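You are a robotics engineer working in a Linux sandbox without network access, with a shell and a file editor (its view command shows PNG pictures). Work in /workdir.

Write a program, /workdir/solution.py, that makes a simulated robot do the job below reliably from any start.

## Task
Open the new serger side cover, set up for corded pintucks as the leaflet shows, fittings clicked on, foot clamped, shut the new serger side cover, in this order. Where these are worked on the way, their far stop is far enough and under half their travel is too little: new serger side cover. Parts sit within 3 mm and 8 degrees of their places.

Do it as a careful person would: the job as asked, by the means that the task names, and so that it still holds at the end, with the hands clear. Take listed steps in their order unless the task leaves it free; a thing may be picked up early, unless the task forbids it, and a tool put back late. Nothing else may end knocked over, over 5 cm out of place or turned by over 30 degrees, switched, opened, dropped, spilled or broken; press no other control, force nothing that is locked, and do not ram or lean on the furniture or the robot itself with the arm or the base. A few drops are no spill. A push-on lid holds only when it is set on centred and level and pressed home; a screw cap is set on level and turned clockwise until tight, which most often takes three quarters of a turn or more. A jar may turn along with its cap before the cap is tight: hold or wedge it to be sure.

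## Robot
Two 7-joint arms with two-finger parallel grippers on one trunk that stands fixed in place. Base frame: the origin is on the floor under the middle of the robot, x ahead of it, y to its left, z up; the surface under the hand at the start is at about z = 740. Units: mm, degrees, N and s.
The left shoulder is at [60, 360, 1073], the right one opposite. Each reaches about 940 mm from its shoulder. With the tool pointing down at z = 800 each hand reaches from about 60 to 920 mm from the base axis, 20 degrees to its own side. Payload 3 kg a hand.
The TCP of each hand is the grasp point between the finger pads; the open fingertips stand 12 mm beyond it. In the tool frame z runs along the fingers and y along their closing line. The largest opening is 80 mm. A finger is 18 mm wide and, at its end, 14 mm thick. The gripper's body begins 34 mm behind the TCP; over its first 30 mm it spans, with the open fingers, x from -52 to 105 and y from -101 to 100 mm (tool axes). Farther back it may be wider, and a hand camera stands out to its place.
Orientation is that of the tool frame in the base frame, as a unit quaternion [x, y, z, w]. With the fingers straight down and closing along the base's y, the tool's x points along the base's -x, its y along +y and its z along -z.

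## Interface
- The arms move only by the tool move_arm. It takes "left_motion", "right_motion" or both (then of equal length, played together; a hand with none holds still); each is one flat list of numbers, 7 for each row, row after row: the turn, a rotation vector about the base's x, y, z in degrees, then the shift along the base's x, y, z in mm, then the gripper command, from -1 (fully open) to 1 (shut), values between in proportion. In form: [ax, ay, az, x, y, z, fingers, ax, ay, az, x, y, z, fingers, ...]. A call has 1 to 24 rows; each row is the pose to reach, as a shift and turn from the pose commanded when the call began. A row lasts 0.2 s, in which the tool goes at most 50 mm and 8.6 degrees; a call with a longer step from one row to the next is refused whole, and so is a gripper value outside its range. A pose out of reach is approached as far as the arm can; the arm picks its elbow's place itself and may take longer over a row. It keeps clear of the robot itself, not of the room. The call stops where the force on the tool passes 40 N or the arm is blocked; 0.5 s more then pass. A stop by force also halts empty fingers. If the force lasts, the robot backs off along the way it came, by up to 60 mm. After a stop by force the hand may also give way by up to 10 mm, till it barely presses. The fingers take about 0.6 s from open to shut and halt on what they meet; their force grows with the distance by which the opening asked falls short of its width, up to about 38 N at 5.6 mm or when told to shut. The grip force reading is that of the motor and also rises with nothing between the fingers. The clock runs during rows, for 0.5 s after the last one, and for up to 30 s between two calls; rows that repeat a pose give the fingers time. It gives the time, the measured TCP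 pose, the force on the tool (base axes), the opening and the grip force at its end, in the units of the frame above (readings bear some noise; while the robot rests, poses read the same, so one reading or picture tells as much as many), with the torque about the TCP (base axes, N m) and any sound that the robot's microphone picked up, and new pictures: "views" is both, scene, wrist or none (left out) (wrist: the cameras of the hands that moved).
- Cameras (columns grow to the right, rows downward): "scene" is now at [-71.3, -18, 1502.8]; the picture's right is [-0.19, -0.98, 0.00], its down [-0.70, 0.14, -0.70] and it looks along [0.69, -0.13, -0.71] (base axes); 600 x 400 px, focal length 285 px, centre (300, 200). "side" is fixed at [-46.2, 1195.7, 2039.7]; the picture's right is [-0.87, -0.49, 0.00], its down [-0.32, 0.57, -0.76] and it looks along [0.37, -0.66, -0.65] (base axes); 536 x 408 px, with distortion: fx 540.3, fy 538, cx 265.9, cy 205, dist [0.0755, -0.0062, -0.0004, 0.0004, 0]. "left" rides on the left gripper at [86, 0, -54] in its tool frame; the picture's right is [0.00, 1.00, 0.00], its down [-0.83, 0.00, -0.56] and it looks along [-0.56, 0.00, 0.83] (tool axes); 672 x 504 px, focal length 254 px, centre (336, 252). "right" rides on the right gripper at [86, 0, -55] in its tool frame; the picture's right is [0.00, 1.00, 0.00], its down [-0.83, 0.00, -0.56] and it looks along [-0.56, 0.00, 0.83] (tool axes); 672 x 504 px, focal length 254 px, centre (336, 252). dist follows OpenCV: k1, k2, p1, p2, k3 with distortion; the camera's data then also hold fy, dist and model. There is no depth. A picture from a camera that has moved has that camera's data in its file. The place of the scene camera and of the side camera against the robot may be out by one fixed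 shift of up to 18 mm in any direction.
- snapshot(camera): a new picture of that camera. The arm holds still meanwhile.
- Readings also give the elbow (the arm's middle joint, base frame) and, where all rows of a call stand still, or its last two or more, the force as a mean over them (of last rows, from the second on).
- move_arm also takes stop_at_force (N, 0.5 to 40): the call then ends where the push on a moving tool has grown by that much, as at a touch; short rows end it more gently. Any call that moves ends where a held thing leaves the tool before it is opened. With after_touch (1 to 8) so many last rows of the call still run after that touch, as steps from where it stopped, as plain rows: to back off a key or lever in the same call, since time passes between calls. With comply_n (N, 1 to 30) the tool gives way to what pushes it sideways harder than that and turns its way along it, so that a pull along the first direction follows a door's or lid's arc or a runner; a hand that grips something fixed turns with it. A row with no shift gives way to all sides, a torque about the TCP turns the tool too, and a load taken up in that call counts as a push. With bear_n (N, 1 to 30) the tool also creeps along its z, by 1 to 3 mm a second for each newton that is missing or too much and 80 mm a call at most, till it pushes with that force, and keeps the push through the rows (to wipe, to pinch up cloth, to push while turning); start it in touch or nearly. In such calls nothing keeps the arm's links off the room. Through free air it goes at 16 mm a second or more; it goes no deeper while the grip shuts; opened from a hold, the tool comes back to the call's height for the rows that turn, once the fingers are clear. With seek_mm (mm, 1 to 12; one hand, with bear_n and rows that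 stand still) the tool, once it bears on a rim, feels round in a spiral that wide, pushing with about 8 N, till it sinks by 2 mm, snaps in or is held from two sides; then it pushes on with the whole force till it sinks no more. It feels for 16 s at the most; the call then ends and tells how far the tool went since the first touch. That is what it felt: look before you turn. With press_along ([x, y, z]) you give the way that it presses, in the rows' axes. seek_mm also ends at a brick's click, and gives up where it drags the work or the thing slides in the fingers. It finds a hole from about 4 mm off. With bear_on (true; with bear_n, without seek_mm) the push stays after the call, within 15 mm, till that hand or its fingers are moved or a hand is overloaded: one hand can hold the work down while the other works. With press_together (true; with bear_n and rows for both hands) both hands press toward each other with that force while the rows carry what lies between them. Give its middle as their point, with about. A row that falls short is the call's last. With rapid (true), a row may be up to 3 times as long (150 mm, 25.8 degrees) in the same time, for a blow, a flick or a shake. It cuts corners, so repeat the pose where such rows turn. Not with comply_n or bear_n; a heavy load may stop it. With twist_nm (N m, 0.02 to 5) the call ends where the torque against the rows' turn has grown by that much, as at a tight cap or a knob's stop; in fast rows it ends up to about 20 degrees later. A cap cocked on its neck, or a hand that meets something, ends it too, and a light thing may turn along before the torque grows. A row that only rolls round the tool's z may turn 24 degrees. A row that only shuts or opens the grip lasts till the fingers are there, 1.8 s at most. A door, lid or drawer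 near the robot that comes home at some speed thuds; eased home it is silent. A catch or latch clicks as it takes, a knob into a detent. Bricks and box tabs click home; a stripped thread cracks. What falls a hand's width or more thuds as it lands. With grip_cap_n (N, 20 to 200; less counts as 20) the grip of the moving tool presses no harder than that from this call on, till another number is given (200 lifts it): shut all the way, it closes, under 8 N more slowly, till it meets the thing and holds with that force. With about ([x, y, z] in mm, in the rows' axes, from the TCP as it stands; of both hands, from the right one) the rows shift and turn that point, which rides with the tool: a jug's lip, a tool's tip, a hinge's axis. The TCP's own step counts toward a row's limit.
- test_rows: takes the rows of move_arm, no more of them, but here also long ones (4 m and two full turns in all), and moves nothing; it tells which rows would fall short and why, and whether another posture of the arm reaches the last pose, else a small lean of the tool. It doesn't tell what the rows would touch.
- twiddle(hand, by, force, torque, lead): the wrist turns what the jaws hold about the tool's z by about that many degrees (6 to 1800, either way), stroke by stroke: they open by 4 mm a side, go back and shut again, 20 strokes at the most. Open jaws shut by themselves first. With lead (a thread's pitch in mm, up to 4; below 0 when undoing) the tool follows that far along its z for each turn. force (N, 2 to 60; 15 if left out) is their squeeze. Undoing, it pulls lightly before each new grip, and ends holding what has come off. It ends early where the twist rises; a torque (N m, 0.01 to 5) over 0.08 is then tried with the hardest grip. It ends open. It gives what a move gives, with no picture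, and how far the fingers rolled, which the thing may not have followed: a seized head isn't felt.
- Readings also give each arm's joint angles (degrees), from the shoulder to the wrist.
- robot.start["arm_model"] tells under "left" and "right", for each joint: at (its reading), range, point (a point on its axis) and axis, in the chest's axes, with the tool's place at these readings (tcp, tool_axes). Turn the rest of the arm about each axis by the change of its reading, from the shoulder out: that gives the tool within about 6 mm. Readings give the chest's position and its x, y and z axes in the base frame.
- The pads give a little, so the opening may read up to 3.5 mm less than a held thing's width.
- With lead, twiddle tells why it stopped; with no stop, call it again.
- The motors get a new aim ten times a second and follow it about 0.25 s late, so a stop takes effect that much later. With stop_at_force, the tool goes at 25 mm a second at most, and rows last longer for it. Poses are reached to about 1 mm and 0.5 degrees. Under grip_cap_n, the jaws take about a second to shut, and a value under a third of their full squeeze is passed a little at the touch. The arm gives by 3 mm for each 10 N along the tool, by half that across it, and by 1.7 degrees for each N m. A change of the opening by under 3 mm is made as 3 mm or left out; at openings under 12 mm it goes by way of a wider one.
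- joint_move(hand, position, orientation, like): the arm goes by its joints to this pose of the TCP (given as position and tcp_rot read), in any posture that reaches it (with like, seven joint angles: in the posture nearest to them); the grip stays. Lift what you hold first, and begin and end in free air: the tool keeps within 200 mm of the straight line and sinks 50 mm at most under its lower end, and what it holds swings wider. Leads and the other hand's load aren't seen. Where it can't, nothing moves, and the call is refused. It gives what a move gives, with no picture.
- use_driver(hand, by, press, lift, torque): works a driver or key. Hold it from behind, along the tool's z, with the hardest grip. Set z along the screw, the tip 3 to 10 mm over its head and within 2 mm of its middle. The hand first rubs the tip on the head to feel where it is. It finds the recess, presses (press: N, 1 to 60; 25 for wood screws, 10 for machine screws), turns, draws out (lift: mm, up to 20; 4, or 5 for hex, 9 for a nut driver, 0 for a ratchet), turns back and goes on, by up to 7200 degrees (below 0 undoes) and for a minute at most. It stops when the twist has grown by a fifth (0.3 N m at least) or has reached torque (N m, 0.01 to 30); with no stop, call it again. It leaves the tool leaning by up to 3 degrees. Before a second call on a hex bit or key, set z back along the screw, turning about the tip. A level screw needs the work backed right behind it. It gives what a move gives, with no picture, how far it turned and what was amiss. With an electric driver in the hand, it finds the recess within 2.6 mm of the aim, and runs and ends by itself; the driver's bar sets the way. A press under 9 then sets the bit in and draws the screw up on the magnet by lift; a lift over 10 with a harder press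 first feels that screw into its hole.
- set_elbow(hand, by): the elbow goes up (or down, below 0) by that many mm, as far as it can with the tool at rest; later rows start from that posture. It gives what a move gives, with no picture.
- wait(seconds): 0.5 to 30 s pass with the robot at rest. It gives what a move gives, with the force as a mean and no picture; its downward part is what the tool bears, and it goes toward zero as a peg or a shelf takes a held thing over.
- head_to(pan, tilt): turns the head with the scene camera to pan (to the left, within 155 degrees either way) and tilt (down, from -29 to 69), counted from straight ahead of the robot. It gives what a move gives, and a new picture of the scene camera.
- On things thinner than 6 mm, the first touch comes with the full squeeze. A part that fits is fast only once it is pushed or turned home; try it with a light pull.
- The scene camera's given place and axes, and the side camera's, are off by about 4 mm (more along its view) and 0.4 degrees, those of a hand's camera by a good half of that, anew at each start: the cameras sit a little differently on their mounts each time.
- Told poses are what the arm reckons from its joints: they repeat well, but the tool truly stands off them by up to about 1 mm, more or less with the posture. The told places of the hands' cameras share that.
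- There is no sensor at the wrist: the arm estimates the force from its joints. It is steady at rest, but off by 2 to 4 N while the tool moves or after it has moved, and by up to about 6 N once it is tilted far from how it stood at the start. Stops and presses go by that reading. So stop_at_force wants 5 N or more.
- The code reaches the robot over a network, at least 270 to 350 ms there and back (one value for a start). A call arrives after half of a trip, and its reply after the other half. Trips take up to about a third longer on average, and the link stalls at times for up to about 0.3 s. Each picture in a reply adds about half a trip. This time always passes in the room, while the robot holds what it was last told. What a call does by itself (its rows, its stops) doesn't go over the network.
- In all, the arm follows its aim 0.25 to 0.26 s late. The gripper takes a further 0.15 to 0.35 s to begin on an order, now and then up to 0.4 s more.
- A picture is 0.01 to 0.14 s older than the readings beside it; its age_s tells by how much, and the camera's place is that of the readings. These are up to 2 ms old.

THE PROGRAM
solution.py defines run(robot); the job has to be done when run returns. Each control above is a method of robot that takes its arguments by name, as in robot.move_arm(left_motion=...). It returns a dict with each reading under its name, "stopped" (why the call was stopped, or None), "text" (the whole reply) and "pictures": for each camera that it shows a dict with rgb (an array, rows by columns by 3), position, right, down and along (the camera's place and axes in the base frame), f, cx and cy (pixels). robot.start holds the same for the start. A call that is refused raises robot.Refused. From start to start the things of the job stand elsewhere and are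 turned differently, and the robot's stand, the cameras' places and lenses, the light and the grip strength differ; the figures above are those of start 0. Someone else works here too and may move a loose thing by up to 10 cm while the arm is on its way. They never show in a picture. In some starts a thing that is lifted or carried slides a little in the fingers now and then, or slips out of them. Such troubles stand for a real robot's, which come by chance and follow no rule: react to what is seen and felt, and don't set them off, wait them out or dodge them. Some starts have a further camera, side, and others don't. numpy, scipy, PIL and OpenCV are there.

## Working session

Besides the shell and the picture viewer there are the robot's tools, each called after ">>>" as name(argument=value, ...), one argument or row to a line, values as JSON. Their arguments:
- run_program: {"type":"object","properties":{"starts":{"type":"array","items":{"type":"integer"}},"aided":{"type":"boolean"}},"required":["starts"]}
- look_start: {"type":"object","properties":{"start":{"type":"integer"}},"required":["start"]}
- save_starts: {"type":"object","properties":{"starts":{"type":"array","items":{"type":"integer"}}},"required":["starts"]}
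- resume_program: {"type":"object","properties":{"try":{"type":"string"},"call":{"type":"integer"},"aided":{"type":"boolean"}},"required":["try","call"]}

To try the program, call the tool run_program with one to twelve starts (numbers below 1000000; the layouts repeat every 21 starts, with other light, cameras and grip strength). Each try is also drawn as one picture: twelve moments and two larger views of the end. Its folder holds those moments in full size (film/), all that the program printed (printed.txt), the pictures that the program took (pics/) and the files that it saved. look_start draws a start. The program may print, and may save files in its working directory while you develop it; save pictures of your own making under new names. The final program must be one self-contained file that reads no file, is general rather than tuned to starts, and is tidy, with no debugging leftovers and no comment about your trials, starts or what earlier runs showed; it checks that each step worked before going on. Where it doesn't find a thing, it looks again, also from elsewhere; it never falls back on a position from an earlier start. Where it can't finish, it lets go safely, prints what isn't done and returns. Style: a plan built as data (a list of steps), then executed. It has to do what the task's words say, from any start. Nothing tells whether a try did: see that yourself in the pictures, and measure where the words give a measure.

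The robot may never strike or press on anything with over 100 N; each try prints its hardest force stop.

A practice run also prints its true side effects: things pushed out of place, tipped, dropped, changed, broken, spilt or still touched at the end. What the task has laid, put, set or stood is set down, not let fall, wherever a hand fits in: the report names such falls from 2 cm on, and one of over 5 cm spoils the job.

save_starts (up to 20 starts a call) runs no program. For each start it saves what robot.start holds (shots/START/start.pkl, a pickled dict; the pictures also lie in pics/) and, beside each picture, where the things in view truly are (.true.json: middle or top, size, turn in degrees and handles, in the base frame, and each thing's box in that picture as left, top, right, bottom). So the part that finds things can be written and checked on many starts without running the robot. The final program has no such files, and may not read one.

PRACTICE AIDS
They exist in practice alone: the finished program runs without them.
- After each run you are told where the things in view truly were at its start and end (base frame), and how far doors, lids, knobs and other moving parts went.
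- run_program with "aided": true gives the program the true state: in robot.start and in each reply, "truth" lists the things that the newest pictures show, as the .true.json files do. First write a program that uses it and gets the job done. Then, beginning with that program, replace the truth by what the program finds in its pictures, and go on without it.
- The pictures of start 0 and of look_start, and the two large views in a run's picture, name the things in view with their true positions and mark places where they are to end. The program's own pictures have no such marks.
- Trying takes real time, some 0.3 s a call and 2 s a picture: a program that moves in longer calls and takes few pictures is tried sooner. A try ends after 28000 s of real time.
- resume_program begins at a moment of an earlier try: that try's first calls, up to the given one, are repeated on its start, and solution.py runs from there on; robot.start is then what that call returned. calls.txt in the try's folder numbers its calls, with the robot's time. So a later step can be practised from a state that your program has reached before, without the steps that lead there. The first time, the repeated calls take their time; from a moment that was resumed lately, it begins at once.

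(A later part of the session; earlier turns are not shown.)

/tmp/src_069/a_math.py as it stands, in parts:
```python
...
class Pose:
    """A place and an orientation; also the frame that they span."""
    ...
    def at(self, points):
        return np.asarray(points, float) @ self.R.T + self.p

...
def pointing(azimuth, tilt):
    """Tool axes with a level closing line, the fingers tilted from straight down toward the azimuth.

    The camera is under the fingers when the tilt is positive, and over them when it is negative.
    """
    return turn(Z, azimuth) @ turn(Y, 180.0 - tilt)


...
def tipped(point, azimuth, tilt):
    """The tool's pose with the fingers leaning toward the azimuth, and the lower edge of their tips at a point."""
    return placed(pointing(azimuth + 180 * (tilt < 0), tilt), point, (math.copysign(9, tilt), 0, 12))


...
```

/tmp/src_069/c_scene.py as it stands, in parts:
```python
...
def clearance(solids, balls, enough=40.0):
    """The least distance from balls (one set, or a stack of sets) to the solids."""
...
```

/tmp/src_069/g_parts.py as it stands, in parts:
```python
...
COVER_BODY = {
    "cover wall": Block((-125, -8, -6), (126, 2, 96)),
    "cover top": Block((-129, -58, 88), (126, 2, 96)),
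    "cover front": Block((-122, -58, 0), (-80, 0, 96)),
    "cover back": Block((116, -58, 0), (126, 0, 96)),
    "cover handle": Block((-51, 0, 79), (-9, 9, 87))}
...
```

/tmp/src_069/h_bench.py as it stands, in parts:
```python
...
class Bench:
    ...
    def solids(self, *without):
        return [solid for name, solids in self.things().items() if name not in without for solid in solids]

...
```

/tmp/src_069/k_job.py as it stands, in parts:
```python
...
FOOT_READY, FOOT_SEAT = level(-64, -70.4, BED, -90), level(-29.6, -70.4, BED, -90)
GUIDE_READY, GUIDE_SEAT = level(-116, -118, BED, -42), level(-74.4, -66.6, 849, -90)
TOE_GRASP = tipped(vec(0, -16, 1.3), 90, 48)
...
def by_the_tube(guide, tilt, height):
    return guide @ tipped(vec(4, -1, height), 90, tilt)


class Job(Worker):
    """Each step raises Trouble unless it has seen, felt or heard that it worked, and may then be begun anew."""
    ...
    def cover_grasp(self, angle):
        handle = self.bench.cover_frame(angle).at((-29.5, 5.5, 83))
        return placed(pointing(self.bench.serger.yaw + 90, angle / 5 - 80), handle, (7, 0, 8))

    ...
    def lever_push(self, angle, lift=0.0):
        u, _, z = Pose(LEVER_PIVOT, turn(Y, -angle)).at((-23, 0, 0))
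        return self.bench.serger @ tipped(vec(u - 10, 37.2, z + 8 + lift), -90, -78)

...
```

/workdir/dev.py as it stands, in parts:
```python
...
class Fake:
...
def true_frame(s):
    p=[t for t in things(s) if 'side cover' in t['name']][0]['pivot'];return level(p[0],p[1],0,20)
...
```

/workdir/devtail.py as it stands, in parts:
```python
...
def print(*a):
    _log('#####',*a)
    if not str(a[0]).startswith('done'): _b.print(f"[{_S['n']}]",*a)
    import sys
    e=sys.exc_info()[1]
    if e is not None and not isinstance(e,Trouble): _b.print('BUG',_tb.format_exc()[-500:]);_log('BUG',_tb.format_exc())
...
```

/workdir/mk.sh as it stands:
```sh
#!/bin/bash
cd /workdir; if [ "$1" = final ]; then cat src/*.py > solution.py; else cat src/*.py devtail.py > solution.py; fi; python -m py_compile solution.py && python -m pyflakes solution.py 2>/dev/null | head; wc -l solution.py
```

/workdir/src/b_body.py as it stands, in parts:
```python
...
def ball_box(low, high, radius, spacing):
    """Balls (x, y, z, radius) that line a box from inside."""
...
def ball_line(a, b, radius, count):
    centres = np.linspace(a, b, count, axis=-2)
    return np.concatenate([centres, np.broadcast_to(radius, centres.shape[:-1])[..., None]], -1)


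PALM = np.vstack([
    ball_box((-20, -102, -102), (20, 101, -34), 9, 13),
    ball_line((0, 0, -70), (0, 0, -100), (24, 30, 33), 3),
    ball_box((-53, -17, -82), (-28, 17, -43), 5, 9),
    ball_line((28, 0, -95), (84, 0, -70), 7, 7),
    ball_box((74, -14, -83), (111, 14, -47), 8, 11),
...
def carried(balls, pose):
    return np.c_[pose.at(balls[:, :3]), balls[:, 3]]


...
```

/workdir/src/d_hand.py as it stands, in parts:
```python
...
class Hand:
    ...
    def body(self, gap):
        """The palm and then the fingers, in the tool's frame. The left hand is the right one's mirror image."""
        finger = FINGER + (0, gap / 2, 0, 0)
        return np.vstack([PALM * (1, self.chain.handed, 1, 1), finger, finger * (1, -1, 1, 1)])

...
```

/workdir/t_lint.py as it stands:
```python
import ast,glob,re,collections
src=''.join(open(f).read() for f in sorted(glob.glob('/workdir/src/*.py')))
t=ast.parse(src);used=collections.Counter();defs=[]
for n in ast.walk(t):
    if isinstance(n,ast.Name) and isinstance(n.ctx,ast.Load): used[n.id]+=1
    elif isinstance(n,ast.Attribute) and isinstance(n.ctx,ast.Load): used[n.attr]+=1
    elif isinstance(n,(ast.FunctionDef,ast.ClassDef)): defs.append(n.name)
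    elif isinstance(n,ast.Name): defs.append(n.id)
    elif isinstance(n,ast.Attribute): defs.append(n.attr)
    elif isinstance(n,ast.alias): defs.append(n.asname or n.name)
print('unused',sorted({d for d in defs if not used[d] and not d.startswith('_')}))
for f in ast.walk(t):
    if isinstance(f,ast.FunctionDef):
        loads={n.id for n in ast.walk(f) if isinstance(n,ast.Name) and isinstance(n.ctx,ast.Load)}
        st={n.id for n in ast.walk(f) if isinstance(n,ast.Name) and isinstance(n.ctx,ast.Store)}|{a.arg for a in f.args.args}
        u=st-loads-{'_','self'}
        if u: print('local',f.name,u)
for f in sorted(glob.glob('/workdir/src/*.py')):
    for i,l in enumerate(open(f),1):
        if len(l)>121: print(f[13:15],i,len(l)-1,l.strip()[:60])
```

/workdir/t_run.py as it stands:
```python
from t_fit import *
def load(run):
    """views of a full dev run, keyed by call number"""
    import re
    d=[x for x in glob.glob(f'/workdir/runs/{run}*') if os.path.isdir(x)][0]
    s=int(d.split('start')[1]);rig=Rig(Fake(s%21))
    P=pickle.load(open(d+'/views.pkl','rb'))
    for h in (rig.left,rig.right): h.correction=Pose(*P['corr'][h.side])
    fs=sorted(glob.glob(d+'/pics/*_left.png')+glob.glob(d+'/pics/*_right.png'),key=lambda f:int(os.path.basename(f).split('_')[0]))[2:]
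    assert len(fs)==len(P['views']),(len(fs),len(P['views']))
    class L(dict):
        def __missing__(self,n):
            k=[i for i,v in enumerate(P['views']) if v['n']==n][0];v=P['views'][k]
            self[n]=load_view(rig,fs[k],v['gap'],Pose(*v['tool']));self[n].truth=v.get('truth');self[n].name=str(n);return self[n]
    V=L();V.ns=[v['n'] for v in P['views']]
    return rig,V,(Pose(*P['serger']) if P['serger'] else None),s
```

```bash
cd /workdir && export OMP_NUM_THREADS=1 && python -c "import dev" && (python t_choose.py 0 1 2 3 4 5 6 7 8 9 10 > /tmp/ch_new_a.txt 2>&1 & python t_choose.py 11 12 13 14 15 16 17 18 19 20 > /tmp/ch_new_b.txt 2>&1; wait); cat /tmp/ch_new_a.txt /tmp/ch_new_b.txt; echo; cat /tmp/ch_old_b.txt
```

```text
0 foo:L35(9,7) gui:L30(12,10) hol:R10 hol:R10 hol:R40(6s,11) yel:R0 ora:R0 blu:R0 ree:R-60(12,6) cap:R10(12,11) bar:R-90>90a60 18s
1 foo:L35(8,7) gui:L30(12,10) hol:R10 hol:R10 hol:R10 yel:R0 ora:R0(10,12) blu:R40(12s,12) ree:R-60(12,6) cap:R10(12,11) bar:R-90a0 16s
2 foo:L35(8,7) gui:L30(3,10) hol:R40(12,11)^17 hol:R-10(12,11) hol:R30(12,9) yel:R-50(12,9) ora:R-20(12s,11) blu:R30 ree:R-60(12,6) cap:R10(12,11) bar:R-90(11,11)a0 49s
3 foo:L30(9,5) gui:L30(12,10) hol:R10 hol:R10 hol:R10 yel:R0 ora:R0 blu:R20(11s,12) ree:R-60(12s,6) cap:R10(12,11) bar:R90>-90a0 16s
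4 foo:L30(9,5) gui:L30(12,10) hol:R10 hol:R10 hol:ASIDER0@t+R30(12s,12) yel:R0 ora:R0 blu:R0 ree:R-60(12,6) cap:R10(12,11) bar:R-90>90a40 16s
5 foo:L30(9,5) gui:L30(12,10) hol:R10 hol:R10 hol:R10 yel:R0 ora:R0 blu:R10 ree:R-60(12,6) cap:R10(12,11) bar:R-89a0 21s
6 foo:L35(9,7) gui:L30(12,10) hol:R10 hol:R10 hol:R10 yel:R0 ora:R0 blu:R50(12s,12) ree:R-60(12s,6) cap:R10(12,11) bar:R-90>90(7,12)a40 13s
7 foo:L35(8,7) gui:L30(12,10) hol:R10 hol:R10 hol:R10 yel:R0 ora:R0 blu:R40(12s,12) ree:R-60(12,6) cap:R10(12,11) bar:R-90>90a60 14s
8 foo:L30(9,5) gui:L30(12,10) hol:R10 hol:R10 hol:R10 yel:R0 ora:R0 blu:R0 ree:R-60(12,6) cap:R20 bar:R-90a0 25s
9 foo:L35(8,7) gui:L30(12,10) hol:L-30 hol:R-10 hol:R-50(7s,12) yel:R50(12,10) ora:R10 blu:R10 ree:R-60(12,6) cap:R10(12,11) bar:R-90>90a40 30s
10 foo:L30(9,5) gui:L30(12,10) hol:R10 hol:R10 hol:R10 yel:R0 ora:R0 blu:R0 ree:R-60(12,6) cap:R10(12,11) bar:R-90>90(8,12)a40 17s
11 foo:L35(9,7) gui:L30(12,10) hol:R10 hol:R10 hol:R30(12s,12) yel:R0 ora:R0 blu:R0 ree:R-60(12,6) cap:R10(12,11) bar:R-90>90a40 14s
12 foo:L30(9,5) gui:L30(7,10) hol:R10 hol:R10 hol:R10 yel:R0 ora:R0 blu:R20(12s,12) ree:R-60(12,6) cap:R10(12,11) bar:R90>-90(11,12)a0 13s
13 foo:L35(8,7) gui:L30(12,10) hol:R0@b+L40(12,11)^17 hol:R10@b+L20(12,10) hol:R-40(12,11)^17 yel:R0@b+L50 ora:R-50 blu:R50 ree:R-20(12,4) cap:R10(12,11) bar:R-90(11,11)a0 73s
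14 foo:L20(8,12)@b+L30(12,6) gui:L30(12,10) hol:L30 hol:R-10 hol:R10(12,8) yel:R50(12,10) ora:R10 blu:R30(12s,12) ree:R-60(12,6) cap:R10(12,11) bar:R-89>90(9,12)a20 32s
15 foo:L35(8,7) gui:L30(12,10) hol:L20 hol:R-10 hol:R0(12,11) yel:R50(12,10) ora:R10 blu:R10 ree:R-60(12s,6) cap:R10(12,11) bar:R-90>90a80 28s
16 foo:L30(9,5) gui:L30(12,10) hol:R10 hol:R10 hol:R10 yel:R0 ora:R0 blu:R0 ree:R-60(12s,6) cap:R20 bar:R-90(11,12)a0 26s
17 foo:L35(9,7) gui:L30(12,10) hol:R30(12,4) hol:R-10(12,11) hol:R30(12,4) yel:R50 ora:R20 blu:R40(12s,11) ree:R-20(12,4) cap:R10(12,11) bar:R-90>90a60 46s
18 foo:L35(9,7) gui:L30(12,10) hol:L-20(12,11) hol:R-10 hol:R-50 yel:R50(12,10) ora:R10 blu:R40(10s,12) ree:R-60(12,6) cap:R10(12,11) bar:R-90a0 24s
19 foo:L30(9,5) gui:L30(12,10) hol:R10 hol:R10 hol:R20(4s,12) yel:R0 ora:R0 blu:R0 ree:R-60(12s,6) cap:R10(12,11) bar:R-90(11,12)a0 16s
20 foo:L35(8,7) gui:L30(12,10) hol:R10 hol:R10 hol:R10(11s,12) yel:R0 ora:R0 blu:R0 ree:R-60(12s,6) cap:R10(12,11) bar:R-90>90a20 14s

11 foo:L35(9,7) gui:L30(12,11) hol:R10 hol:R10 hol:R30(12s,12) yel:R0 ora:R0 blu:R0 ree:R-60(12,6) cap:R10(12,11) bar:R-90>90a40 13s
12 foo:L30(9,5) gui:L30(7,11) hol:R10 hol:R10 hol:R10 yel:R0 ora:R0 blu:R20(12s,12) ree:R-60(12,6) cap:R10(12,11) bar:R90>-90(11,12)a0 13s
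13 foo:L35(8,7) gui:L30(12,11) hol:R0@b+L40(12,11)^17 hol:R10@b+L-30(11,11) hol:R-40(12,11)^17 yel:R0@b+L50 ora:R-50 blu:R50 ree:R-20(12,4) cap:R10(12,11) bar:R-90(11,11)a0 68s
14 foo:L20(7,12)@b+L30(12,6) gui:L30(12,11) hol:L30 hol:R-10 hol:R10(12,8) yel:R50(12,10) ora:R10 blu:R30(12s,12) ree:R-60(12,6) cap:R10(12,11) bar:R-89>90(9,12)a20 31s
15 foo:L35(8,7) gui:L30(12,11) hol:L20 hol:R-10 hol:R0(12,11) yel:R50(12,10) ora:R10 blu:R10 ree:R-60(12s,6) cap:R10(12,11) bar:R-90>90a80 27s
16 foo:L30(9,5) gui:L30(12,11) hol:R10 hol:R10 hol:R10 yel:R0 ora:R0 blu:R0 ree:R-60(12s,6) cap:R20 bar:R-90(11,12)a0 25s
17 foo:L35(9,7) gui:L30(12,11) hol:R30(12,4) hol:R-10(12,11) hol:R30(12,4) yel:R50 ora:R20 blu:R40(12s,11) ree:R-20(12,4) cap:R10(12,11) bar:R-90>90a60 46s
18 foo:L35(9,7) gui:L30(12,11) hol:L20(11,12) hol:R-10 hol:R-50 yel:R50(12,10) ora:R10 blu:R40(10s,12) ree:R-60(12,6) cap:R10(12,11) bar:R-90a0 23s
19 foo:L30(9,5) gui:L30(12,11) hol:R10 hol:R10 hol:ASIDER20@t+R20(12s,12) yel:R0 ora:R0 blu:R20 ree:R-60(12s,6) cap:R10(12,11) bar:R-90(11,12)a0 41s
20 foo:L35(8,7) gui:L30(12,11) hol:R10 hol:R10 hol:R10(11s,12) yel:R0 ora:R0 blu:R0 ree:R-60(12s,6) cap:R10(12,11) bar:R-90>90a20 13s
```

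```bash
cd /workdir && export OMP_NUM_THREADS=1 && cat > t_tmp.py <<'E'
from t_run import *
job=Job(Fake(0));b=job.bench
F=true_frame(0);b.serger=F;b.plate=F;l,r=job.left,job.right
OLD=np.vstack([PALM[:-(12+4+len(ball_box((-35,-90,-140),(35,-11,-98),17,12)))],ball_line((0, 45, -128), (0, 70, -128), 24, 2),ball_line((0, -45, -114), (0, -92, -114), 10, 4)])
def rooms(name,h,poses,*without):
    S=b.solids(*without)
    new=min(clearance(S,carried(h.body(20)[:len(PALM)],p)) for p in poses)
    old=min(clearance(S,carried(OLD,p)) for p in poses)
    print(f'{name:14s} {h.side:5s} old {old:5.1f} new {new:5.1f}')
b.cover=0
rooms('cover',l,[job.cover_grasp(a) for a in np.linspace(-9,58,10)],*COVER_BODY)
b.cover=55
rooms('lever',l,[job.lever_push(a) for a in (0,30,60,84)],'lever')
rooms('plate',r,[F@Pose((-115,-70,925),pointing(0,0))])
rooms('plate',l,[F@Pose((-115,-70,925),pointing(0,0))])
rooms('toe',r,[F@FOOT_READY@TOE_GRASP,F@FOOT_SEAT@TOE_GRASP])
for h,t in ((r,40),(l,-53)):
    rooms('tube',h,[by_the_tube(F@p,t,6) for p in (GUIDE_READY,GUIDE_SEAT)])
    rooms('tube top',h,[tipped((F@GUIDE_SEAT).at((4,0,15.3)),F.yaw,t)])
E
python t_tmp.py; python t_lint.py
```

```text
cover          left  old  -4.9 new  -4.9
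lever          left  old  40.0 new  40.0
plate          right old  20.1 new  20.1
plate          left  old  20.1 new  20.1
toe            right old   5.3 new   5.3
tube           right old  11.0 new  11.0
tube top       right old  22.4 new  22.4
tube           left  old  11.5 new  11.5
tube top       left  old  12.4 new  12.4
unused []
```

```bash
cd /workdir && ./mk.sh final && cp solution.py /tmp/solution_final_070.py
```

```text
2501 solution.py
```

>>> run_program(
  starts=[170,171,172,173,174,175,176,177,178,179,180,181],
)

```text
start 170: the program ran to its end; ended at 1151 s after 520 calls; force stops 0; side effects: none; picture: runs/070_start170/film.png
truly, at the start (base frame, mm): new serger side cover middle [529.0, 81.0, 809.0], turned to -0.0 degrees (shut 0.0, open 55.0); corded tuck foot middle [741.0, 295.0, 764.0], turned -105.0 degrees; cone holder middle [636.0, -295.0, 762.0], turned -71.0 degrees; serger cone middle [708.0, -381.0, 796.0], turned -90.0 degrees; cone holder middle [631.0, -380.0, 762.0], turned -81.0 degrees; serger cone middle [715.0, -494.0, 796.0], turned -101.0 degrees; cone holder middle [558.0, -476.0, 762.0], turned -114.0 degrees; serger cone middle [822.0, -224.0, 796.0], turned -102.0 degrees; cord reel middle [535.0, -242.0, 758.0], turned -83.0 degrees; pintuck guide middle [732.0, 244.0, 763.0], turned -105.0 degrees; reel cap middle [440.0, -235.0, 746.0], turned -88.0 degrees; thread bar middle [927.0, -356.0, 840.0], turned -154.0 degrees; new serger speed slider middle [576.0, 0.0, 959.0], slid to 0.0 (shut 0.0, open 20.0); new serger presser foot lever middle [541.0, 148.0, 912.0], turned to 0.0 degrees (shut 0.0, open 50.0); new serger stitch length dial middle [672.0, -183.0, 962.0], turned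 to 90.0 degrees (shut 0.0, open 180.0); new serger hem selector middle [621.0, -132.0, 964.0], slid to -0.0 (shut 0.0, open 14.0)
truly, at the end (base frame, mm): new serger side cover middle [529.0, 81.0, 809.0], turned to 0.0 degrees (shut 0.0, open 55.0); corded tuck foot middle [564.0, 44.0, 859.0], turned -70.0 degrees; cone holder middle [775.0, -2.0, 971.0], turned 99.0 degrees; serger cone middle [774.0, -1.0, 1009.0], turned 81.0 degrees; cone holder middle [821.0, -143.0, 971.0], turned -51.0 degrees; serger cone middle [799.0, -69.0, 1009.0], turned -155.0 degrees; cone holder middle [800.0, -70.0, 971.0], turned 157.0 degrees; serger cone middle [821.0, -145.0, 1009.0], turned -112.0 degrees; cord reel middle [735.0, -179.0, 967.0], turned 52.0 degrees; pintuck guide middle [520.0, 32.0, 856.0], turned -70.0 degrees; reel cap middle [735.0, -180.0, 991.0], turned -58.0 degrees; thread bar middle [736.0, -72.0, 1198.0], turned -70.0 degrees; new serger presser foot lever middle [546.0, 150.0, 900.0], turned to 50.0 degrees (shut 0.0, open 50.0)
truly, parts that move: new serger side cover turns from 0 (shut) to 55 (open) degrees: -0 at the start, -0 to 55 on the way, 0 at the end; new serger speed slider slides from 0 (shut) to 20 (open) mm: 0 at the start, 0 to 0 on the way, 0 at the end; new serger presser foot lever turns from 0 (shut) to 50 (open) degrees: 0 at the start, 0 to 50 on the way, 50 at the end; new serger stitch length dial turns from 0 (shut) to 180 (open) degrees: 90 at the start, 90 to 90 on the way, 90 at the end; new serger hem selector slides from 0 (shut) to 14 (open) mm: -0 at the start, -0 to -0 on the way, -0 at the end; new serger threading door turns from 0 (shut) to 85 (open) degrees: -0 at the start, -0 to -0 on the way, -0 at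 the end; new serger needle bar slides from 0 (shut) to 14 (open) mm: -0 at the start, -0 to -0 on the way, -0 at the end; new serger presser bar slides from 0 (shut) to 7 (open) mm: 0 at the start, 0 to 6.6 on the way, 6.5 at the end
done: look the table over
done: lay the foot ready on the needle plate
done: lay the guide ready on the bed
done: open the side cover
done: slide the foot under the presser bar
done: clamp the foot with the lever
done: try the foot with a light pull
done: click the guide into its pocket
done: put a cone holder on the middle pin
done: put a cone holder on the left pin
done: put a cone holder on the right pin
done: put the yellow cone on the middle pin
done: put the orange cone on the left pin
done: put the blue cone on the right pin
done: put the cord reel on the front pin
done: click the cap on over the reel
done: stand the thread bar in the mast
done: turn the bar's long arm to the left
done: click the bar home
done: shut the side cover
done: take the hands clear

start 171: the program ran to its end; ended at 1741 s after 820 calls; force stops 0; side effects: none; picture: runs/070_start171/film.png
truly, at the start (base frame, mm): new serger side cover middle [429.0, 81.0, 809.0], turned to -0.0 degrees (shut 0.0, open 55.0); corded tuck foot middle [478.0, 272.0, 764.0], turned -122.0 degrees; cone holder middle [499.0, -299.0, 762.0], turned -96.0 degrees; serger cone middle [642.0, -386.0, 796.0], turned -89.0 degrees; cone holder middle [561.0, -380.0, 762.0], turned -75.0 degrees; serger cone middle [734.0, -402.0, 796.0], turned -70.0 degrees; cone holder middle [445.0, -495.0, 762.0], turned -65.0 degrees; serger cone middle [617.0, -256.0, 796.0], turned -93.0 degrees; cord reel middle [509.0, -195.0, 758.0], turned -56.0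 degrees; pintuck guide middle [455.0, 227.0, 763.0], turned -122.0 degrees; reel cap middle [459.0, -370.0, 746.0], turned -85.0 degrees; thread bar middle [840.0, -259.0, 840.0], turned -148.0 degrees; new serger stitch length dial middle [572.0, -183.0, 962.0], turned to 90.0 degrees (shut 0.0, open 180.0); new serger hem selector middle [521.0, -132.0, 964.0], slid to -0.0 (shut 0.0, open 14.0); new serger presser foot lever middle [441.0, 148.0, 912.0], turned to 0.0 degrees (shut 0.0, open 50.0); new serger speed slider middle [476.0, 0.0, 959.0], slid to 0.0 (shut 0.0, open 20.0)
truly, at the end (base frame, mm): new serger side cover middle [429.0, 81.0, 809.0], turned to 0.0 degrees (shut 0.0, open 55.0); corded tuck foot middle [464.0, 43.0, 859.0], turned -67.0 degrees; cone holder middle [721.0, -144.0, 971.0], turned -27.0 degrees; serger cone middle [675.0, -4.0, 1009.0], turned -49.0 degrees; cone holder middle [700.0, -70.0, 971.0], turned 135.0 degrees; serger cone middle [700.0, -71.0, 1009.0], turned -51.0 degrees; cone holder middle [675.0, -3.0, 971.0], turned 95.0 degrees; serger cone middle [721.0, -145.0, 1009.0], turned -62.0 degrees; cord reel middle [636.0, -180.0, 967.0], turned 16.0 degrees; pintuck guide middle [420.0, 32.0, 856.0], turned -69.0 degrees; reel cap middle [635.0, -180.0, 991.0], turned -51.0 degrees; thread bar middle [636.0, -72.0, 1198.0], turned -69.0 degrees; new serger presser foot lever middle [446.0, 150.0, 900.0], turned to 50.0 degrees (shut 0.0, open 50.0); new serger stitch length dial middle [572.0, -183.0, 962.0], turned to 90.0 degrees (shut 0.0, open 180.0); new serger hem selector middle [521.0, -132.0, 964.0], slid to -0.0 (shut 0.0, open 14.0)
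truly, parts that move: new serger side cover turns from 0 (shut) to 55 (open) degrees: -0 at the start, -0 to 55 on the way, 0 at the end; new serger stitch length dial turns from 0 (shut) to 180 (open) degrees: 90 at the start, 90 to 90 on the way, 90 at the end; new serger hem selector slides from 0 (shut) to 14 (open) mm: -0 at the start, -0 to -0 on the way, -0 at the end; new serger presser foot lever turns from 0 (shut) to 50 (open) degrees: 0 at the start, 0 to 50 on the way, 50 at the end; new serger speed slider slides from 0 (shut) to 20 (open) mm: 0 at the start, 0 to 0 on the way, 0 at the end; new serger presser bar slides from 0 (shut) to 7 (open) mm: 0 at the start, 0 to 6.6 on the way, 6.6 at the end; new serger needle bar slides from 0 (shut) to 14 (open) mm: -0 at the start, -0 to -0 on the way, -0 at the end; new serger threading door turns from 0 (shut) to 85 (open) degrees: -0 at the start, -0 to -0 on the way, -0 at the end
done: look the table over
done: lay the foot ready on the needle plate
trouble: lay the guide ready on the bed: what was gripped has slipped out of the fingers
trouble: lay the guide ready on the bed: the guide wasn't seen as expected
done: lay the guide ready on the bed
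done: open the side cover
done: slide the foot under the presser bar
done: clamp the foot with the lever
done: try the foot with a light pull
done: click the guide into its pocket
done: put a cone holder on the middle pin
done: put a cone holder on the left pin
done: put a cone holder on the right pin
done: put the yellow cone on the middle pin
trouble: put the orange cone on the left pin: what was gripped has slipped out of the fingers
done: put the orange cone on the left pin
done: put the blue cone on the right pin
done: put the cord reel on the front pin
trouble: click the cap on over the reel: what was gripped has slipped out of the fingers
done: click the cap on over the reel
done: stand the thread bar in the mast
done: turn the bar's long arm to the left
done: click the bar home
done: shut the side cover
done: take the hands clear

start 172: the program ran to its end; ended at 1120 s after 553 calls; force stops 1, the hardest at 40 N; side effects: none; picture: runs/070_start172/film.png
truly, at the start (base frame, mm): new serger side cover middle [429.0, -19.0, 809.0], turned to -0.0 degrees (shut 0.0, open 55.0); corded tuck foot middle [474.0, 287.0, 764.0], turned -111.0 degrees; cone holder middle [579.0, -306.0, 762.0], turned -68.0 degrees; serger cone middle [713.0, -397.0, 796.0], turned -72.0 degrees; cone holder middle [641.0, -493.0, 762.0], turned -71.0 degrees; serger cone middle [669.0, -581.0, 796.0], turned -117.0 degrees; cone holder middle [458.0, -604.0, 762.0], turned -65.0 degrees; serger cone middle [606.0, -391.0, 796.0], turned -86.0 degrees; cord reel middle [504.0, -294.0, 758.0], turned -66.0 degrees; pintuck guide middle [460.0, 238.0, 763.0], turned -111.0 degrees; reel cap middle [559.0, -494.0, 746.0], turned -76.0 degrees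; thread bar middle [918.0, -308.0, 840.0], turned -175.0 degrees; new serger stitch length dial middle [572.0, -283.0, 962.0], turned to 90.0 degrees (shut 0.0, open 180.0); new serger hem selector middle [521.0, -232.0, 964.0], slid to -0.0 (shut 0.0, open 14.0); new serger speed slider middle [476.0, -100.0, 959.0], slid to 0.0 (shut 0.0, open 20.0); new serger presser foot lever middle [441.0, 48.0, 912.0], turned to 0.0 degrees (shut 0.0, open 50.0)
truly, at the end (base frame, mm): new serger side cover middle [429.0, -19.0, 809.0], turned to 0.0 degrees (shut 0.0, open 55.0); corded tuck foot middle [464.0, -57.0, 859.0], turned -71.0 degrees; cone holder middle [722.0, -243.0, 971.0], turned -53.0 degrees; serger cone middle [676.0, -103.0, 1009.0], turned -75.0 degrees; cone holder middle [700.0, -170.0, 971.0], turned 30.0 degrees; serger cone middle [701.0, -171.0, 1009.0], turned -92.0 degrees; cone holder middle [676.0, -102.0, 971.0], turned 139.0 degrees; serger cone middle [721.0, -244.0, 1009.0], turned -40.0 degrees; cord reel middle [635.0, -280.0, 967.0], turned 14.0 degrees; pintuck guide middle [420.0, -68.0, 856.0], turned -71.0 degrees; reel cap middle [636.0, -280.0, 991.0], turned -47.0 degrees; thread bar middle [636.0, -172.0, 1198.0], turned -70.0 degrees; new serger stitch length dial middle [572.0, -283.0, 962.0], turned to 90.0 degrees (shut 0.0, open 180.0); new serger hem selector middle [521.0, -232.0, 964.0], slid to -0.0 (shut 0.0, open 14.0)
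truly, parts that move: new serger side cover turns from 0 (shut) to 55 (open) degrees: -0 at the start, -0 to 55 on the way, 0 at the end; new serger stitch length dial turns from 0 (shut) to 180 (open) degrees: 90 at the start, 90 to 90 on the way, 90 at the end; new serger hem selector slides from 0 (shut) to 14 (open) mm: -0 at the start, -0 to -0 on the way, -0 at the end; new serger speed slider slides from 0 (shut) to 20 (open) mm: 0 at the start, 0 to 0 on the way, 0 at the end; new serger presser foot lever turns from 0 (shut) to 50 (open) degrees: 0 at the start, 0 to 50 on the way, 50 at the end; new serger threading door turns from 0 (shut) to 85 (open) degrees: -0 at the start, -0 to -0 on the way, -0 at the end; new serger presser bar slides from 0 (shut) to 7 (open) mm: 0 at the start, 0 to 6.6 on the way, 6.5 at the end; new serger needle bar slides from 0 (shut) to 14 (open) mm: -0 at the start, -0 to -0 on the way, -0 at the end
done: look the table over
done: lay the foot ready on the needle plate
done: lay the guide ready on the bed
done: open the side cover
done: slide the foot under the presser bar
done: clamp the foot with the lever
done: try the foot with a light pull
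done: click the guide into its pocket
done: put a cone holder on the middle pin
done: put a cone holder on the left pin
done: put a cone holder on the right pin
done: put the yellow cone on the middle pin
done: put the orange cone on the left pin
done: put the blue cone on the right pin
done: put the cord reel on the front pin
done: click the cap on over the reel
done: stand the thread bar in the mast
done: turn the bar's long arm to the left
done: click the bar home
done: shut the side cover
done: take the hands clear

start 173: the program ran to its end; ended at 1085 s after 523 calls; force stops 0; side effects: none; picture: runs/070_start173/film.png
truly, at the start (base frame, mm): new serger side cover middle [429.0, 81.0, 809.0], turned to -0.0 degrees (shut 0.0, open 55.0); corded tuck foot middle [602.0, 377.0, 764.0], turned -55.0 degrees; cone holder middle [490.0, -259.0, 762.0], turned -75.0 degrees; serger cone middle [611.0, -374.0, 796.0], turned -92.0 degrees; cone holder middle [524.0, -376.0, 762.0], turned -92.0 degrees; serger cone middle [605.0, -491.0, 796.0], turned -94.0 degrees; cone holder middle [521.0, -479.0, 762.0], turned -120.0 degrees; serger cone middle [613.0, -271.0, 796.0], turned -67.0 degrees; cord reel middle [456.0, -187.0, 758.0], turned -78.0 degrees; pintuck guide middle [634.0, 337.0, 763.0], turned -55.0 degrees; reel cap middle [458.0, -394.0, 746.0], turned -96.0 degrees; thread bar middle [785.0, -402.0, 840.0], turned 151.0 degrees; new serger stitch length dial middle [572.0, -183.0, 962.0], turned to 90.0 degrees (shut 0.0, open 180.0); new serger hem selector middle [521.0, -132.0, 964.0], slid to -0.0 (shut 0.0, open 14.0); new serger presser foot lever middle [441.0, 148.0, 912.0], turned to 0.0 degrees (shut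 0.0, open 50.0); new serger speed slider middle [476.0, 0.0, 959.0], slid to 0.0 (shut 0.0, open 20.0)
truly, at the end (base frame, mm): new serger side cover middle [429.0, 81.0, 809.0], turned to 0.0 degrees (shut 0.0, open 55.0); corded tuck foot middle [464.0, 43.0, 859.0], turned -72.0 degrees; cone holder middle [721.0, -143.0, 971.0], turned 18.0 degrees; serger cone middle [676.0, -1.0, 1009.0], turned -92.0 degrees; cone holder middle [676.0, -2.0, 971.0], turned -92.0 degrees; serger cone middle [700.0, -70.0, 1009.0], turned -73.0 degrees; cone holder middle [700.0, -70.0, 971.0], turned 91.0 degrees; serger cone middle [721.0, -143.0, 1009.0], turned -82.0 degrees; cord reel middle [636.0, -179.0, 967.0], turned -53.0 degrees; pintuck guide middle [420.0, 32.0, 856.0], turned -70.0 degrees; reel cap middle [635.0, -180.0, 991.0], turned -66.0 degrees; thread bar middle [636.0, -72.0, 1198.0], turned -70.0 degrees; new serger presser foot lever middle [446.0, 150.0, 900.0], turned to 50.0 degrees (shut 0.0, open 50.0); new serger stitch length dial middle [572.0, -183.0, 962.0], turned to 90.0 degrees (shut 0.0, open 180.0); new serger hem selector middle [521.0, -132.0, 964.0], slid to -0.0 (shut 0.0, open 14.0)
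truly, parts that move: new serger side cover turns from 0 (shut) to 55 (open) degrees: -0 at the start, -0 to 55 on the way, 0 at the end; new serger stitch length dial turns from 0 (shut) to 180 (open) degrees: 90 at the start, 90 to 90 on the way, 90 at the end; new serger hem selector slides from 0 (shut) to 14 (open) mm: -0 at the start, -0 to -0 on the way, -0 at the end; new serger presser foot lever turns from 0 (shut) to 50 (open) degrees: 0 at the start, 0 to 50 on the way, 50 at the end; new serger speed slider slides from 0 (shut) to 20 (open) mm: 0 at the start, 0 to 0 on the way, 0 at the end; new serger presser bar slides from 0 (shut) to 7 (open) mm: 0 at the start, 0 to 6.6 on the way, 6.5 at the end; new serger needle bar slides from 0 (shut) to 14 (open) mm: -0 at the start, -0 to -0 on the way, -0 at the end; new serger threading door turns from 0 (shut) to 85 (open) degrees: -0 at the start, -0 to -0 on the way, -0 at the end
done: look the table over
done: lay the foot ready on the needle plate
done: lay the guide ready on the bed
done: open the side cover
done: slide the foot under the presser bar
done: clamp the foot with the lever
done: try the foot with a light pull
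done: click the guide into its pocket
done: put a cone holder on the middle pin
trouble: put a cone holder on the left pin: no longer in its place: holder 2
done: put a cone holder on the left pin
done: put a cone holder on the right pin
done: put the yellow cone on the middle pin
done: put the orange cone on the left pin
done: put the blue cone on the right pin
done: put the cord reel on the front pin
done: click the cap on over the reel
done: stand the thread bar in the mast
done: turn the bar's long arm to the left
done: click the bar home
done: shut the side cover
done: take the hands clear

start 174: the program ran to its end; ended at 1140 s after 559 calls; force stops 0; side effects: none; picture: runs/070_start174/film.png
truly, at the start (base frame, mm): new serger side cover middle [479.0, -69.0, 809.0], turned to -0.0 degrees (shut 0.0, open 55.0); corded tuck foot middle [497.0, 116.0, 764.0], turned -94.0 degrees; cone holder middle [528.0, -418.0, 762.0], turned -112.0 degrees; serger cone middle [670.0, -542.0, 796.0], turned -94.0 degrees; cone holder middle [589.0, -511.0, 762.0], turned -108.0 degrees; serger cone middle [795.0, -598.0, 796.0], turned -97.0 degrees; cone holder middle [594.0, -627.0, 762.0], turned -73.0 degrees; serger cone middle [693.0, -384.0, 796.0], turned -57.0 degrees; cord reel middle [530.0, -295.0, 758.0], turned -109.0 degrees; pintuck guide middle [497.0, 65.0, 763.0], turned -94.0 degrees; reel cap middle [610.0, -435.0, 746.0], turned -91.0 degrees; thread bar middle [850.0, -486.0, 840.0], turned 165.0 degrees; new serger hem selector middle [571.0, -282.0, 964.0], slid to -0.0 (shut 0.0, open 14.0); new serger stitch length dial middle [622.0, -333.0, 962.0], turned to 90.0 degrees (shut 0.0, open 180.0); new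 serger speed slider middle [526.0, -150.0, 959.0], slid to 0.0 (shut 0.0, open 20.0); new serger presser foot lever middle [491.0, -2.0, 912.0], turned to 0.0 degrees (shut 0.0, open 50.0)
truly, at the end (base frame, mm): new serger side cover middle [479.0, -69.0, 809.0], turned to 0.0 degrees (shut 0.0, open 55.0); corded tuck foot middle [514.0, -107.0, 859.0], turned -69.0 degrees; cone holder middle [772.0, -294.0, 971.0], turned -37.0 degrees; serger cone middle [725.0, -154.0, 1009.0], turned -94.0 degrees; cone holder middle [725.0, -152.0, 971.0], turned 117.0 degrees; serger cone middle [751.0, -222.0, 1009.0], turned -77.0 degrees; cone holder middle [750.0, -221.0, 971.0], turned 97.0 degrees; serger cone middle [771.0, -294.0, 1009.0], turned -47.0 degrees; cord reel middle [685.0, -330.0, 967.0], turned -49.0 degrees; pintuck guide middle [471.0, -118.0, 856.0], turned -71.0 degrees; reel cap middle [686.0, -330.0, 991.0], turned -60.0 degrees; thread bar middle [686.0, -222.0, 1198.0], turned -70.0 degrees; new serger hem selector middle [571.0, -282.0, 964.0], slid to -0.0 (shut 0.0, open 14.0); new serger stitch length dial middle [622.0, -333.0, 962.0], turned to 90.0 degrees (shut 0.0, open 180.0); new serger speed slider middle [526.0, -150.0, 959.0], slid to 0.0 (shut 0.0, open 20.0)
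truly, parts that move: new serger side cover turns from 0 (shut) to 55 (open) degrees: -0 at the start, -0 to 55 on the way, 0 at the end; new serger hem selector slides from 0 (shut) to 14 (open) mm: -0 at the start, -0 to -0 on the way, -0 at the end; new serger stitch length dial turns from 0 (shut) to 180 (open) degrees: 90 at the start, 90 to 90 on the way, 90 at the end; new serger speed slider slides from 0 (shut) to 20 (open) mm: 0 at the start, 0 to 0 on the way, 0 at the end; new serger presser foot lever turns from 0 (shut) to 50 (open) degrees: 0 at the start, 0 to 50 on the way, 50 at the end; new serger threading door turns from 0 (shut) to 85 (open) degrees: -0 at the start, -0 to -0 on the way, -0 at the end; new serger needle bar slides from 0 (shut) to 14 (open) mm: -0 at the start, -0 to -0 on the way, -0 at the end; new serger presser bar slides from 0 (shut) to 7 (open) mm: 0 at the start, 0 to 6.6 on the way, 6.6 at the end
done: look the table over
done: lay the foot ready on the needle plate
done: lay the guide ready on the bed
done: open the side cover
done: slide the foot under the presser bar
done: clamp the foot with the lever
done: try the foot with a light pull
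done: click the guide into its pocket
done: put a cone holder on the middle pin
done: put a cone holder on the left pin
done: put a cone holder on the right pin
done: put the yellow cone on the middle pin
done: put the orange cone on the left pin
done: put the blue cone on the right pin
done: put the cord reel on the front pin
done: click the cap on over the reel
done: stand the thread bar in the mast
done: turn the bar's long arm to the left
done: click the bar home
done: shut the side cover
done: take the hands clear

start 175: the program ran to its end; ended at 1184 s after 587 calls; force stops 0; side effects: none; picture: runs/070_start175/film.png
truly, at the start (base frame, mm): new serger side cover middle [479.0, 31.0, 809.0], turned to -0.0 degrees (shut 0.0, open 55.0); corded tuck foot middle [566.0, 386.0, 764.0], turned -89.0 degrees; cone holder middle [676.0, -360.0, 762.0], turned -59.0 degrees; serger cone middle [790.0, -412.0, 796.0], turned -62.0 degrees; cone holder middle [591.0, -374.0, 762.0], turned -62.0 degrees; serger cone middle [670.0, -514.0, 796.0], turned -119.0 degrees; cone holder middle [582.0, -512.0, 762.0], turned -110.0 degrees; serger cone middle [564.0, -252.0, 796.0], turned -120.0 degrees; cord reel middle [482.0, -341.0, 758.0], turned -79.0 degrees; pintuck guide middle [570.0, 336.0, 763.0], turned -89.0 degrees; reel cap middle [401.0, -333.0, 746.0], turned -79.0 degrees; thread bar middle [854.0, -284.0, 840.0], turned 176.0 degrees; new serger hem selector middle [571.0, -182.0, 964.0], slid to -0.0 (shut 0.0, open 14.0); new serger stitch length dial middle [622.0, -233.0, 962.0], turned to 90.0 degrees (shut 0.0, open 180.0); new serger presser foot lever middle [491.0, 98.0, 912.0], turned to 0.0 degrees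 (shut 0.0, open 50.0); new serger speed slider middle [526.0, -50.0, 959.0], slid to 0.0 (shut 0.0, open 20.0)
truly, at the end (base frame, mm): new serger side cover middle [479.0, 31.0, 809.0], turned to 0.0 degrees (shut 0.0, open 55.0); corded tuck foot middle [514.0, -7.0, 859.0], turned -68.0 degrees; cone holder middle [771.0, -194.0, 971.0], turned 17.0 degrees; serger cone middle [726.0, -54.0, 1009.0], turned -62.0 degrees; cone holder middle [726.0, -53.0, 971.0], turned 143.0 degrees; serger cone middle [750.0, -122.0, 1009.0], turned -99.0 degrees; cone holder middle [750.0, -121.0, 971.0], turned 95.0 degrees; serger cone middle [771.0, -195.0, 1009.0], turned -104.0 degrees; cord reel middle [685.0, -230.0, 967.0], turned 96.0 degrees; pintuck guide middle [470.0, -18.0, 856.0], turned -70.0 degrees; reel cap middle [686.0, -230.0, 991.0], turned -58.0 degrees; thread bar middle [686.0, -122.0, 1198.0], turned -70.0 degrees; new serger stitch length dial middle [622.0, -233.0, 962.0], turned to 90.0 degrees (shut 0.0, open 180.0); new serger hem selector middle [571.0, -182.0, 964.0], slid to -0.0 (shut 0.0, open 14.0)
truly, parts that move: new serger side cover turns from 0 (shut) to 55 (open) degrees: -0 at the start, -0 to 55 on the way, 0 at the end; new serger hem selector slides from 0 (shut) to 14 (open) mm: -0 at the start, -0 to -0 on the way, -0 at the end; new serger stitch length dial turns from 0 (shut) to 180 (open) degrees: 90 at the start, 90 to 90 on the way, 90 at the end; new serger presser foot lever turns from 0 (shut) to 50 (open) degrees: 0 at the start, 0 to 50 on the way, 50 at the end; new serger speed slider slides from 0 (shut) to 20 (open) mm: 0 at the start, 0 to 0 on the way, 0 at the end; new serger threading door turns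 from 0 (shut) to 85 (open) degrees: -0 at the start, -0 to -0 on the way, -0 at the end; new serger needle bar slides from 0 (shut) to 14 (open) mm: -0 at the start, -0 to -0 on the way, -0 at the end; new serger presser bar slides from 0 (shut) to 7 (open) mm: 0 at the start, 0 to 6.6 on the way, 6.5 at the end
done: look the table over
done: lay the foot ready on the needle plate
done: lay the guide ready on the bed
done: open the side cover
done: slide the foot under the presser bar
done: clamp the foot with the lever
done: try the foot with a light pull
done: click the guide into its pocket
done: put a cone holder on the middle pin
done: put a cone holder on the left pin
done: put a cone holder on the right pin
done: put the yellow cone on the middle pin
done: put the orange cone on the left pin
done: put the blue cone on the right pin
done: put the cord reel on the front pin
done: click the cap on over the reel
done: stand the thread bar in the mast
done: turn the bar's long arm to the left
done: click the bar home
done: shut the side cover
done: take the hands clear

start 176: the program ran to its end; ended at 1095 s after 563 calls; force stops 0; side effects: none; picture: runs/070_start176/film.png
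truly, at the start (base frame, mm): new serger side cover middle [429.0, 81.0, 809.0], turned to -0.0 degrees (shut 0.0, open 55.0); corded tuck foot middle [547.0, 354.0, 764.0], turned -54.0 degrees; cone holder middle [483.0, -253.0, 762.0], turned -81.0 degrees; serger cone middle [715.0, -273.0, 796.0], turned -107.0 degrees; cone holder middle [582.0, -369.0, 762.0], turned -78.0 degrees; serger cone middle [683.0, -437.0, 796.0], turned -125.0 degrees; cone holder middle [574.0, -490.0, 762.0], turned -100.0 degrees; serger cone middle [618.0, -278.0, 796.0], turned -65.0 degrees; cord reel middle [483.0, -172.0, 758.0], turned -74.0 degrees; pintuck guide middle [580.0, 315.0, 763.0], turned -54.0 degrees; reel cap middle [340.0, -354.0, 746.0], turned -93.0 degrees; thread bar middle [934.0, -252.0, 840.0], turned -154.0 degrees; new serger presser foot lever middle [441.0, 148.0, 912.0], turned to 0.0 degrees (shut 0.0, open 50.0); new serger speed slider middle [476.0, 0.0, 959.0], slid to 0.0 (shut 0.0, open 20.0); new serger stitch length dial middle [572.0, -183.0, 962.0], turned to 90.0 degrees (shut 0.0, open 180.0); new serger presser bar middle [500.0, 57.0, 898.0], slid to 0.0 (shut 0.0, open 7.0)
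truly, at the end (base frame, mm): new serger side cover middle [429.0, 81.0, 809.0], turned to 0.0 degrees (shut 0.0, open 55.0); corded tuck foot middle [464.0, 43.0, 859.0], turned -69.0 degrees; cone holder middle [721.0, -143.0, 971.0], turned -10.0 degrees; serger cone middle [675.0, -2.0, 1009.0], turned -171.0 degrees; cone holder middle [675.0, -3.0, 971.0], turned 102.0 degrees; serger cone middle [700.0, -70.0, 1009.0], turned -104.0 degrees; cone holder middle [700.0, -70.0, 971.0], turned 91.0 degrees; serger cone middle [722.0, -144.0, 1009.0], turned -30.0 degrees; cord reel middle [636.0, -180.0, 967.0], turned -4.0 degrees; pintuck guide middle [420.0, 32.0, 856.0], turned -71.0 degrees; reel cap middle [635.0, -180.0, 991.0], turned -17.0 degrees; thread bar middle [636.0, -72.0, 1198.0], turned -70.0 degrees; new serger presser foot lever middle [446.0, 150.0, 900.0], turned to 50.0 degrees (shut 0.0, open 50.0); new serger stitch length dial middle [572.0, -183.0, 962.0], turned to 90.0 degrees (shut 0.0, open 180.0); new serger hem selector middle [521.0, -132.0, 964.0], slid to -0.0 (shut 0.0, open 14.0)
truly, parts that move: new serger side cover turns from 0 (shut) to 55 (open) degrees: -0 at the start, -0 to 55 on the way, 0 at the end; new serger presser foot lever turns from 0 (shut) to 50 (open) degrees: 0 at the start, 0 to 50 on the way, 50 at the end; new serger speed slider slides from 0 (shut) to 20 (open) mm: 0 at the start, 0 to 0 on the way, 0 at the end; new serger stitch length dial turns from 0 (shut) to 180 (open) degrees: 90 at the start, 90 to 90 on the way, 90 at the end; new serger presser bar slides from 0 (shut) to 7 (open) mm: 0 at the start, 0 to 6.5 on the way, 6.5 at the end; new serger hem selector slides from 0 (shut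) to 14 (open) mm: -0 at the start, -0 to -0 on the way, -0 at the end; new serger needle bar slides from 0 (shut) to 14 (open) mm: -0 at the start, -0 to -0 on the way, -0 at the end; new serger threading door turns from 0 (shut) to 85 (open) degrees: -0 at the start, -0 to -0 on the way, -0 at the end
done: look the table over
done: lay the foot ready on the needle plate
done: lay the guide ready on the bed
done: open the side cover
done: slide the foot under the presser bar
done: clamp the foot with the lever
done: try the foot with a light pull
done: click the guide into its pocket
done: put a cone holder on the middle pin
done: put a cone holder on the left pin
done: put a cone holder on the right pin
done: put the yellow cone on the middle pin
done: put the orange cone on the left pin
done: put the blue cone on the right pin
done: put the cord reel on the front pin
done: click the cap on over the reel
done: stand the thread bar in the mast
done: turn the bar's long arm to the left
done: click the bar home
done: shut the side cover
done: take the hands clear

start 177: the program ran to its end; ended at 1191 s after 573 calls; force stops 0; side effects: none; picture: runs/070_start177/film.png
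truly, at the start (base frame, mm): new serger side cover middle [479.0, 131.0, 809.0], turned to -0.0 degrees (shut 0.0, open 55.0); corded tuck foot middle [605.0, 420.0, 764.0], turned -90.0 degrees; cone holder middle [612.0, -165.0, 762.0], turned -122.0 degrees; serger cone middle [773.0, -327.0, 796.0], turned -70.0 degrees; cone holder middle [575.0, -318.0, 762.0], turned -74.0 degrees; serger cone middle [660.0, -354.0, 796.0], turned -104.0 degrees; cone holder middle [541.0, -441.0, 762.0], turned -68.0 degrees; serger cone middle [712.0, -222.0, 796.0], turned -65.0 degrees; cord reel middle [514.0, -173.0, 758.0], turned -119.0 degrees; pintuck guide middle [609.0, 369.0, 763.0], turned -90.0 degrees; reel cap middle [515.0, -240.0, 746.0], turned -102.0 degrees; thread bar middle [902.0, -188.0, 840.0], turned -171.0 degrees; new serger stitch length dial middle [622.0, -133.0, 962.0], turned to 90.0 degrees (shut 0.0, open 180.0); new serger hem selector middle [571.0, -82.0, 964.0], slid to -0.0 (shut 0.0, open 14.0); new serger presser foot lever middle [491.0, 198.0, 912.0], turned to 0.0 degrees (shut 0.0, open 50.0); new serger speed slider middle [526.0, 50.0, 959.0], slid to 0.0 (shut 0.0, open 20.0)
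truly, at the end (base frame, mm): new serger side cover middle [479.0, 131.0, 809.0], turned to 0.0 degrees (shut 0.0, open 55.0); corded tuck foot middle [514.0, 93.0, 859.0], turned -70.0 degrees; cone holder middle [772.0, -93.0, 971.0], turned -72.0 degrees; serger cone middle [725.0, 48.0, 1009.0], turned -65.0 degrees; cone holder middle [750.0, -20.0, 971.0], turned -153.0 degrees; serger cone middle [750.0, -19.0, 1009.0], turned -99.0 degrees; cone holder middle [725.0, 48.0, 971.0], turned 117.0 degrees; serger cone middle [771.0, -94.0, 1009.0], turned -40.0 degrees; cord reel middle [685.0, -130.0, 967.0], turned 2.0 degrees; pintuck guide middle [470.0, 82.0, 856.0], turned -71.0 degrees; reel cap middle [685.0, -130.0, 991.0], turned -72.0 degrees; thread bar middle [686.0, -22.0, 1198.0], turned -70.0 degrees; new serger presser foot lever middle [496.0, 200.0, 900.0], turned to 50.0 degrees (shut 0.0, open 50.0)
truly, parts that move: new serger side cover turns from 0 (shut) to 55 (open) degrees: -0 at the start, -0 to 55 on the way, 0 at the end; new serger stitch length dial turns from 0 (shut) to 180 (open) degrees: 90 at the start, 90 to 90 on the way, 90 at the end; new serger hem selector slides from 0 (shut) to 14 (open) mm: -0 at the start, -0 to -0 on the way, -0 at the end; new serger presser foot lever turns from 0 (shut) to 50 (open) degrees: 0 at the start, 0 to 50 on the way, 50 at the end; new serger speed slider slides from 0 (shut) to 20 (open) mm: 0 at the start, 0 to 0 on the way, 0 at the end; new serger presser bar slides from 0 (shut) to 7 (open) mm: 0 at the start, 0 to 6.6 on the way, 6.5 at the end; new serger needle bar slides from 0 (shut) to 14 (open) mm: -0 at the start, -0 to -0 on the way, -0 at the end; new serger looper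 cover turns from 0 (shut) to 80 (open) degrees: 0 at the start, 0 to 0 on the way, 0 at the end
done: look the table over
done: lay the foot ready on the needle plate
done: lay the guide ready on the bed
done: open the side cover
done: slide the foot under the presser bar
done: clamp the foot with the lever
done: try the foot with a light pull
done: click the guide into its pocket
done: put a cone holder on the middle pin
done: put a cone holder on the left pin
done: put a cone holder on the right pin
done: put the yellow cone on the middle pin
done: put the orange cone on the left pin
done: put the blue cone on the right pin
done: put the cord reel on the front pin
done: click the cap on over the reel
done: stand the thread bar in the mast
done: turn the bar's long arm to the left
done: click the bar home
done: shut the side cover
done: take the hands clear

start 178: the program ran to its end; ended at 1396 s after 677 calls; force stops 0; side effects: none; picture: runs/070_start178/film.png
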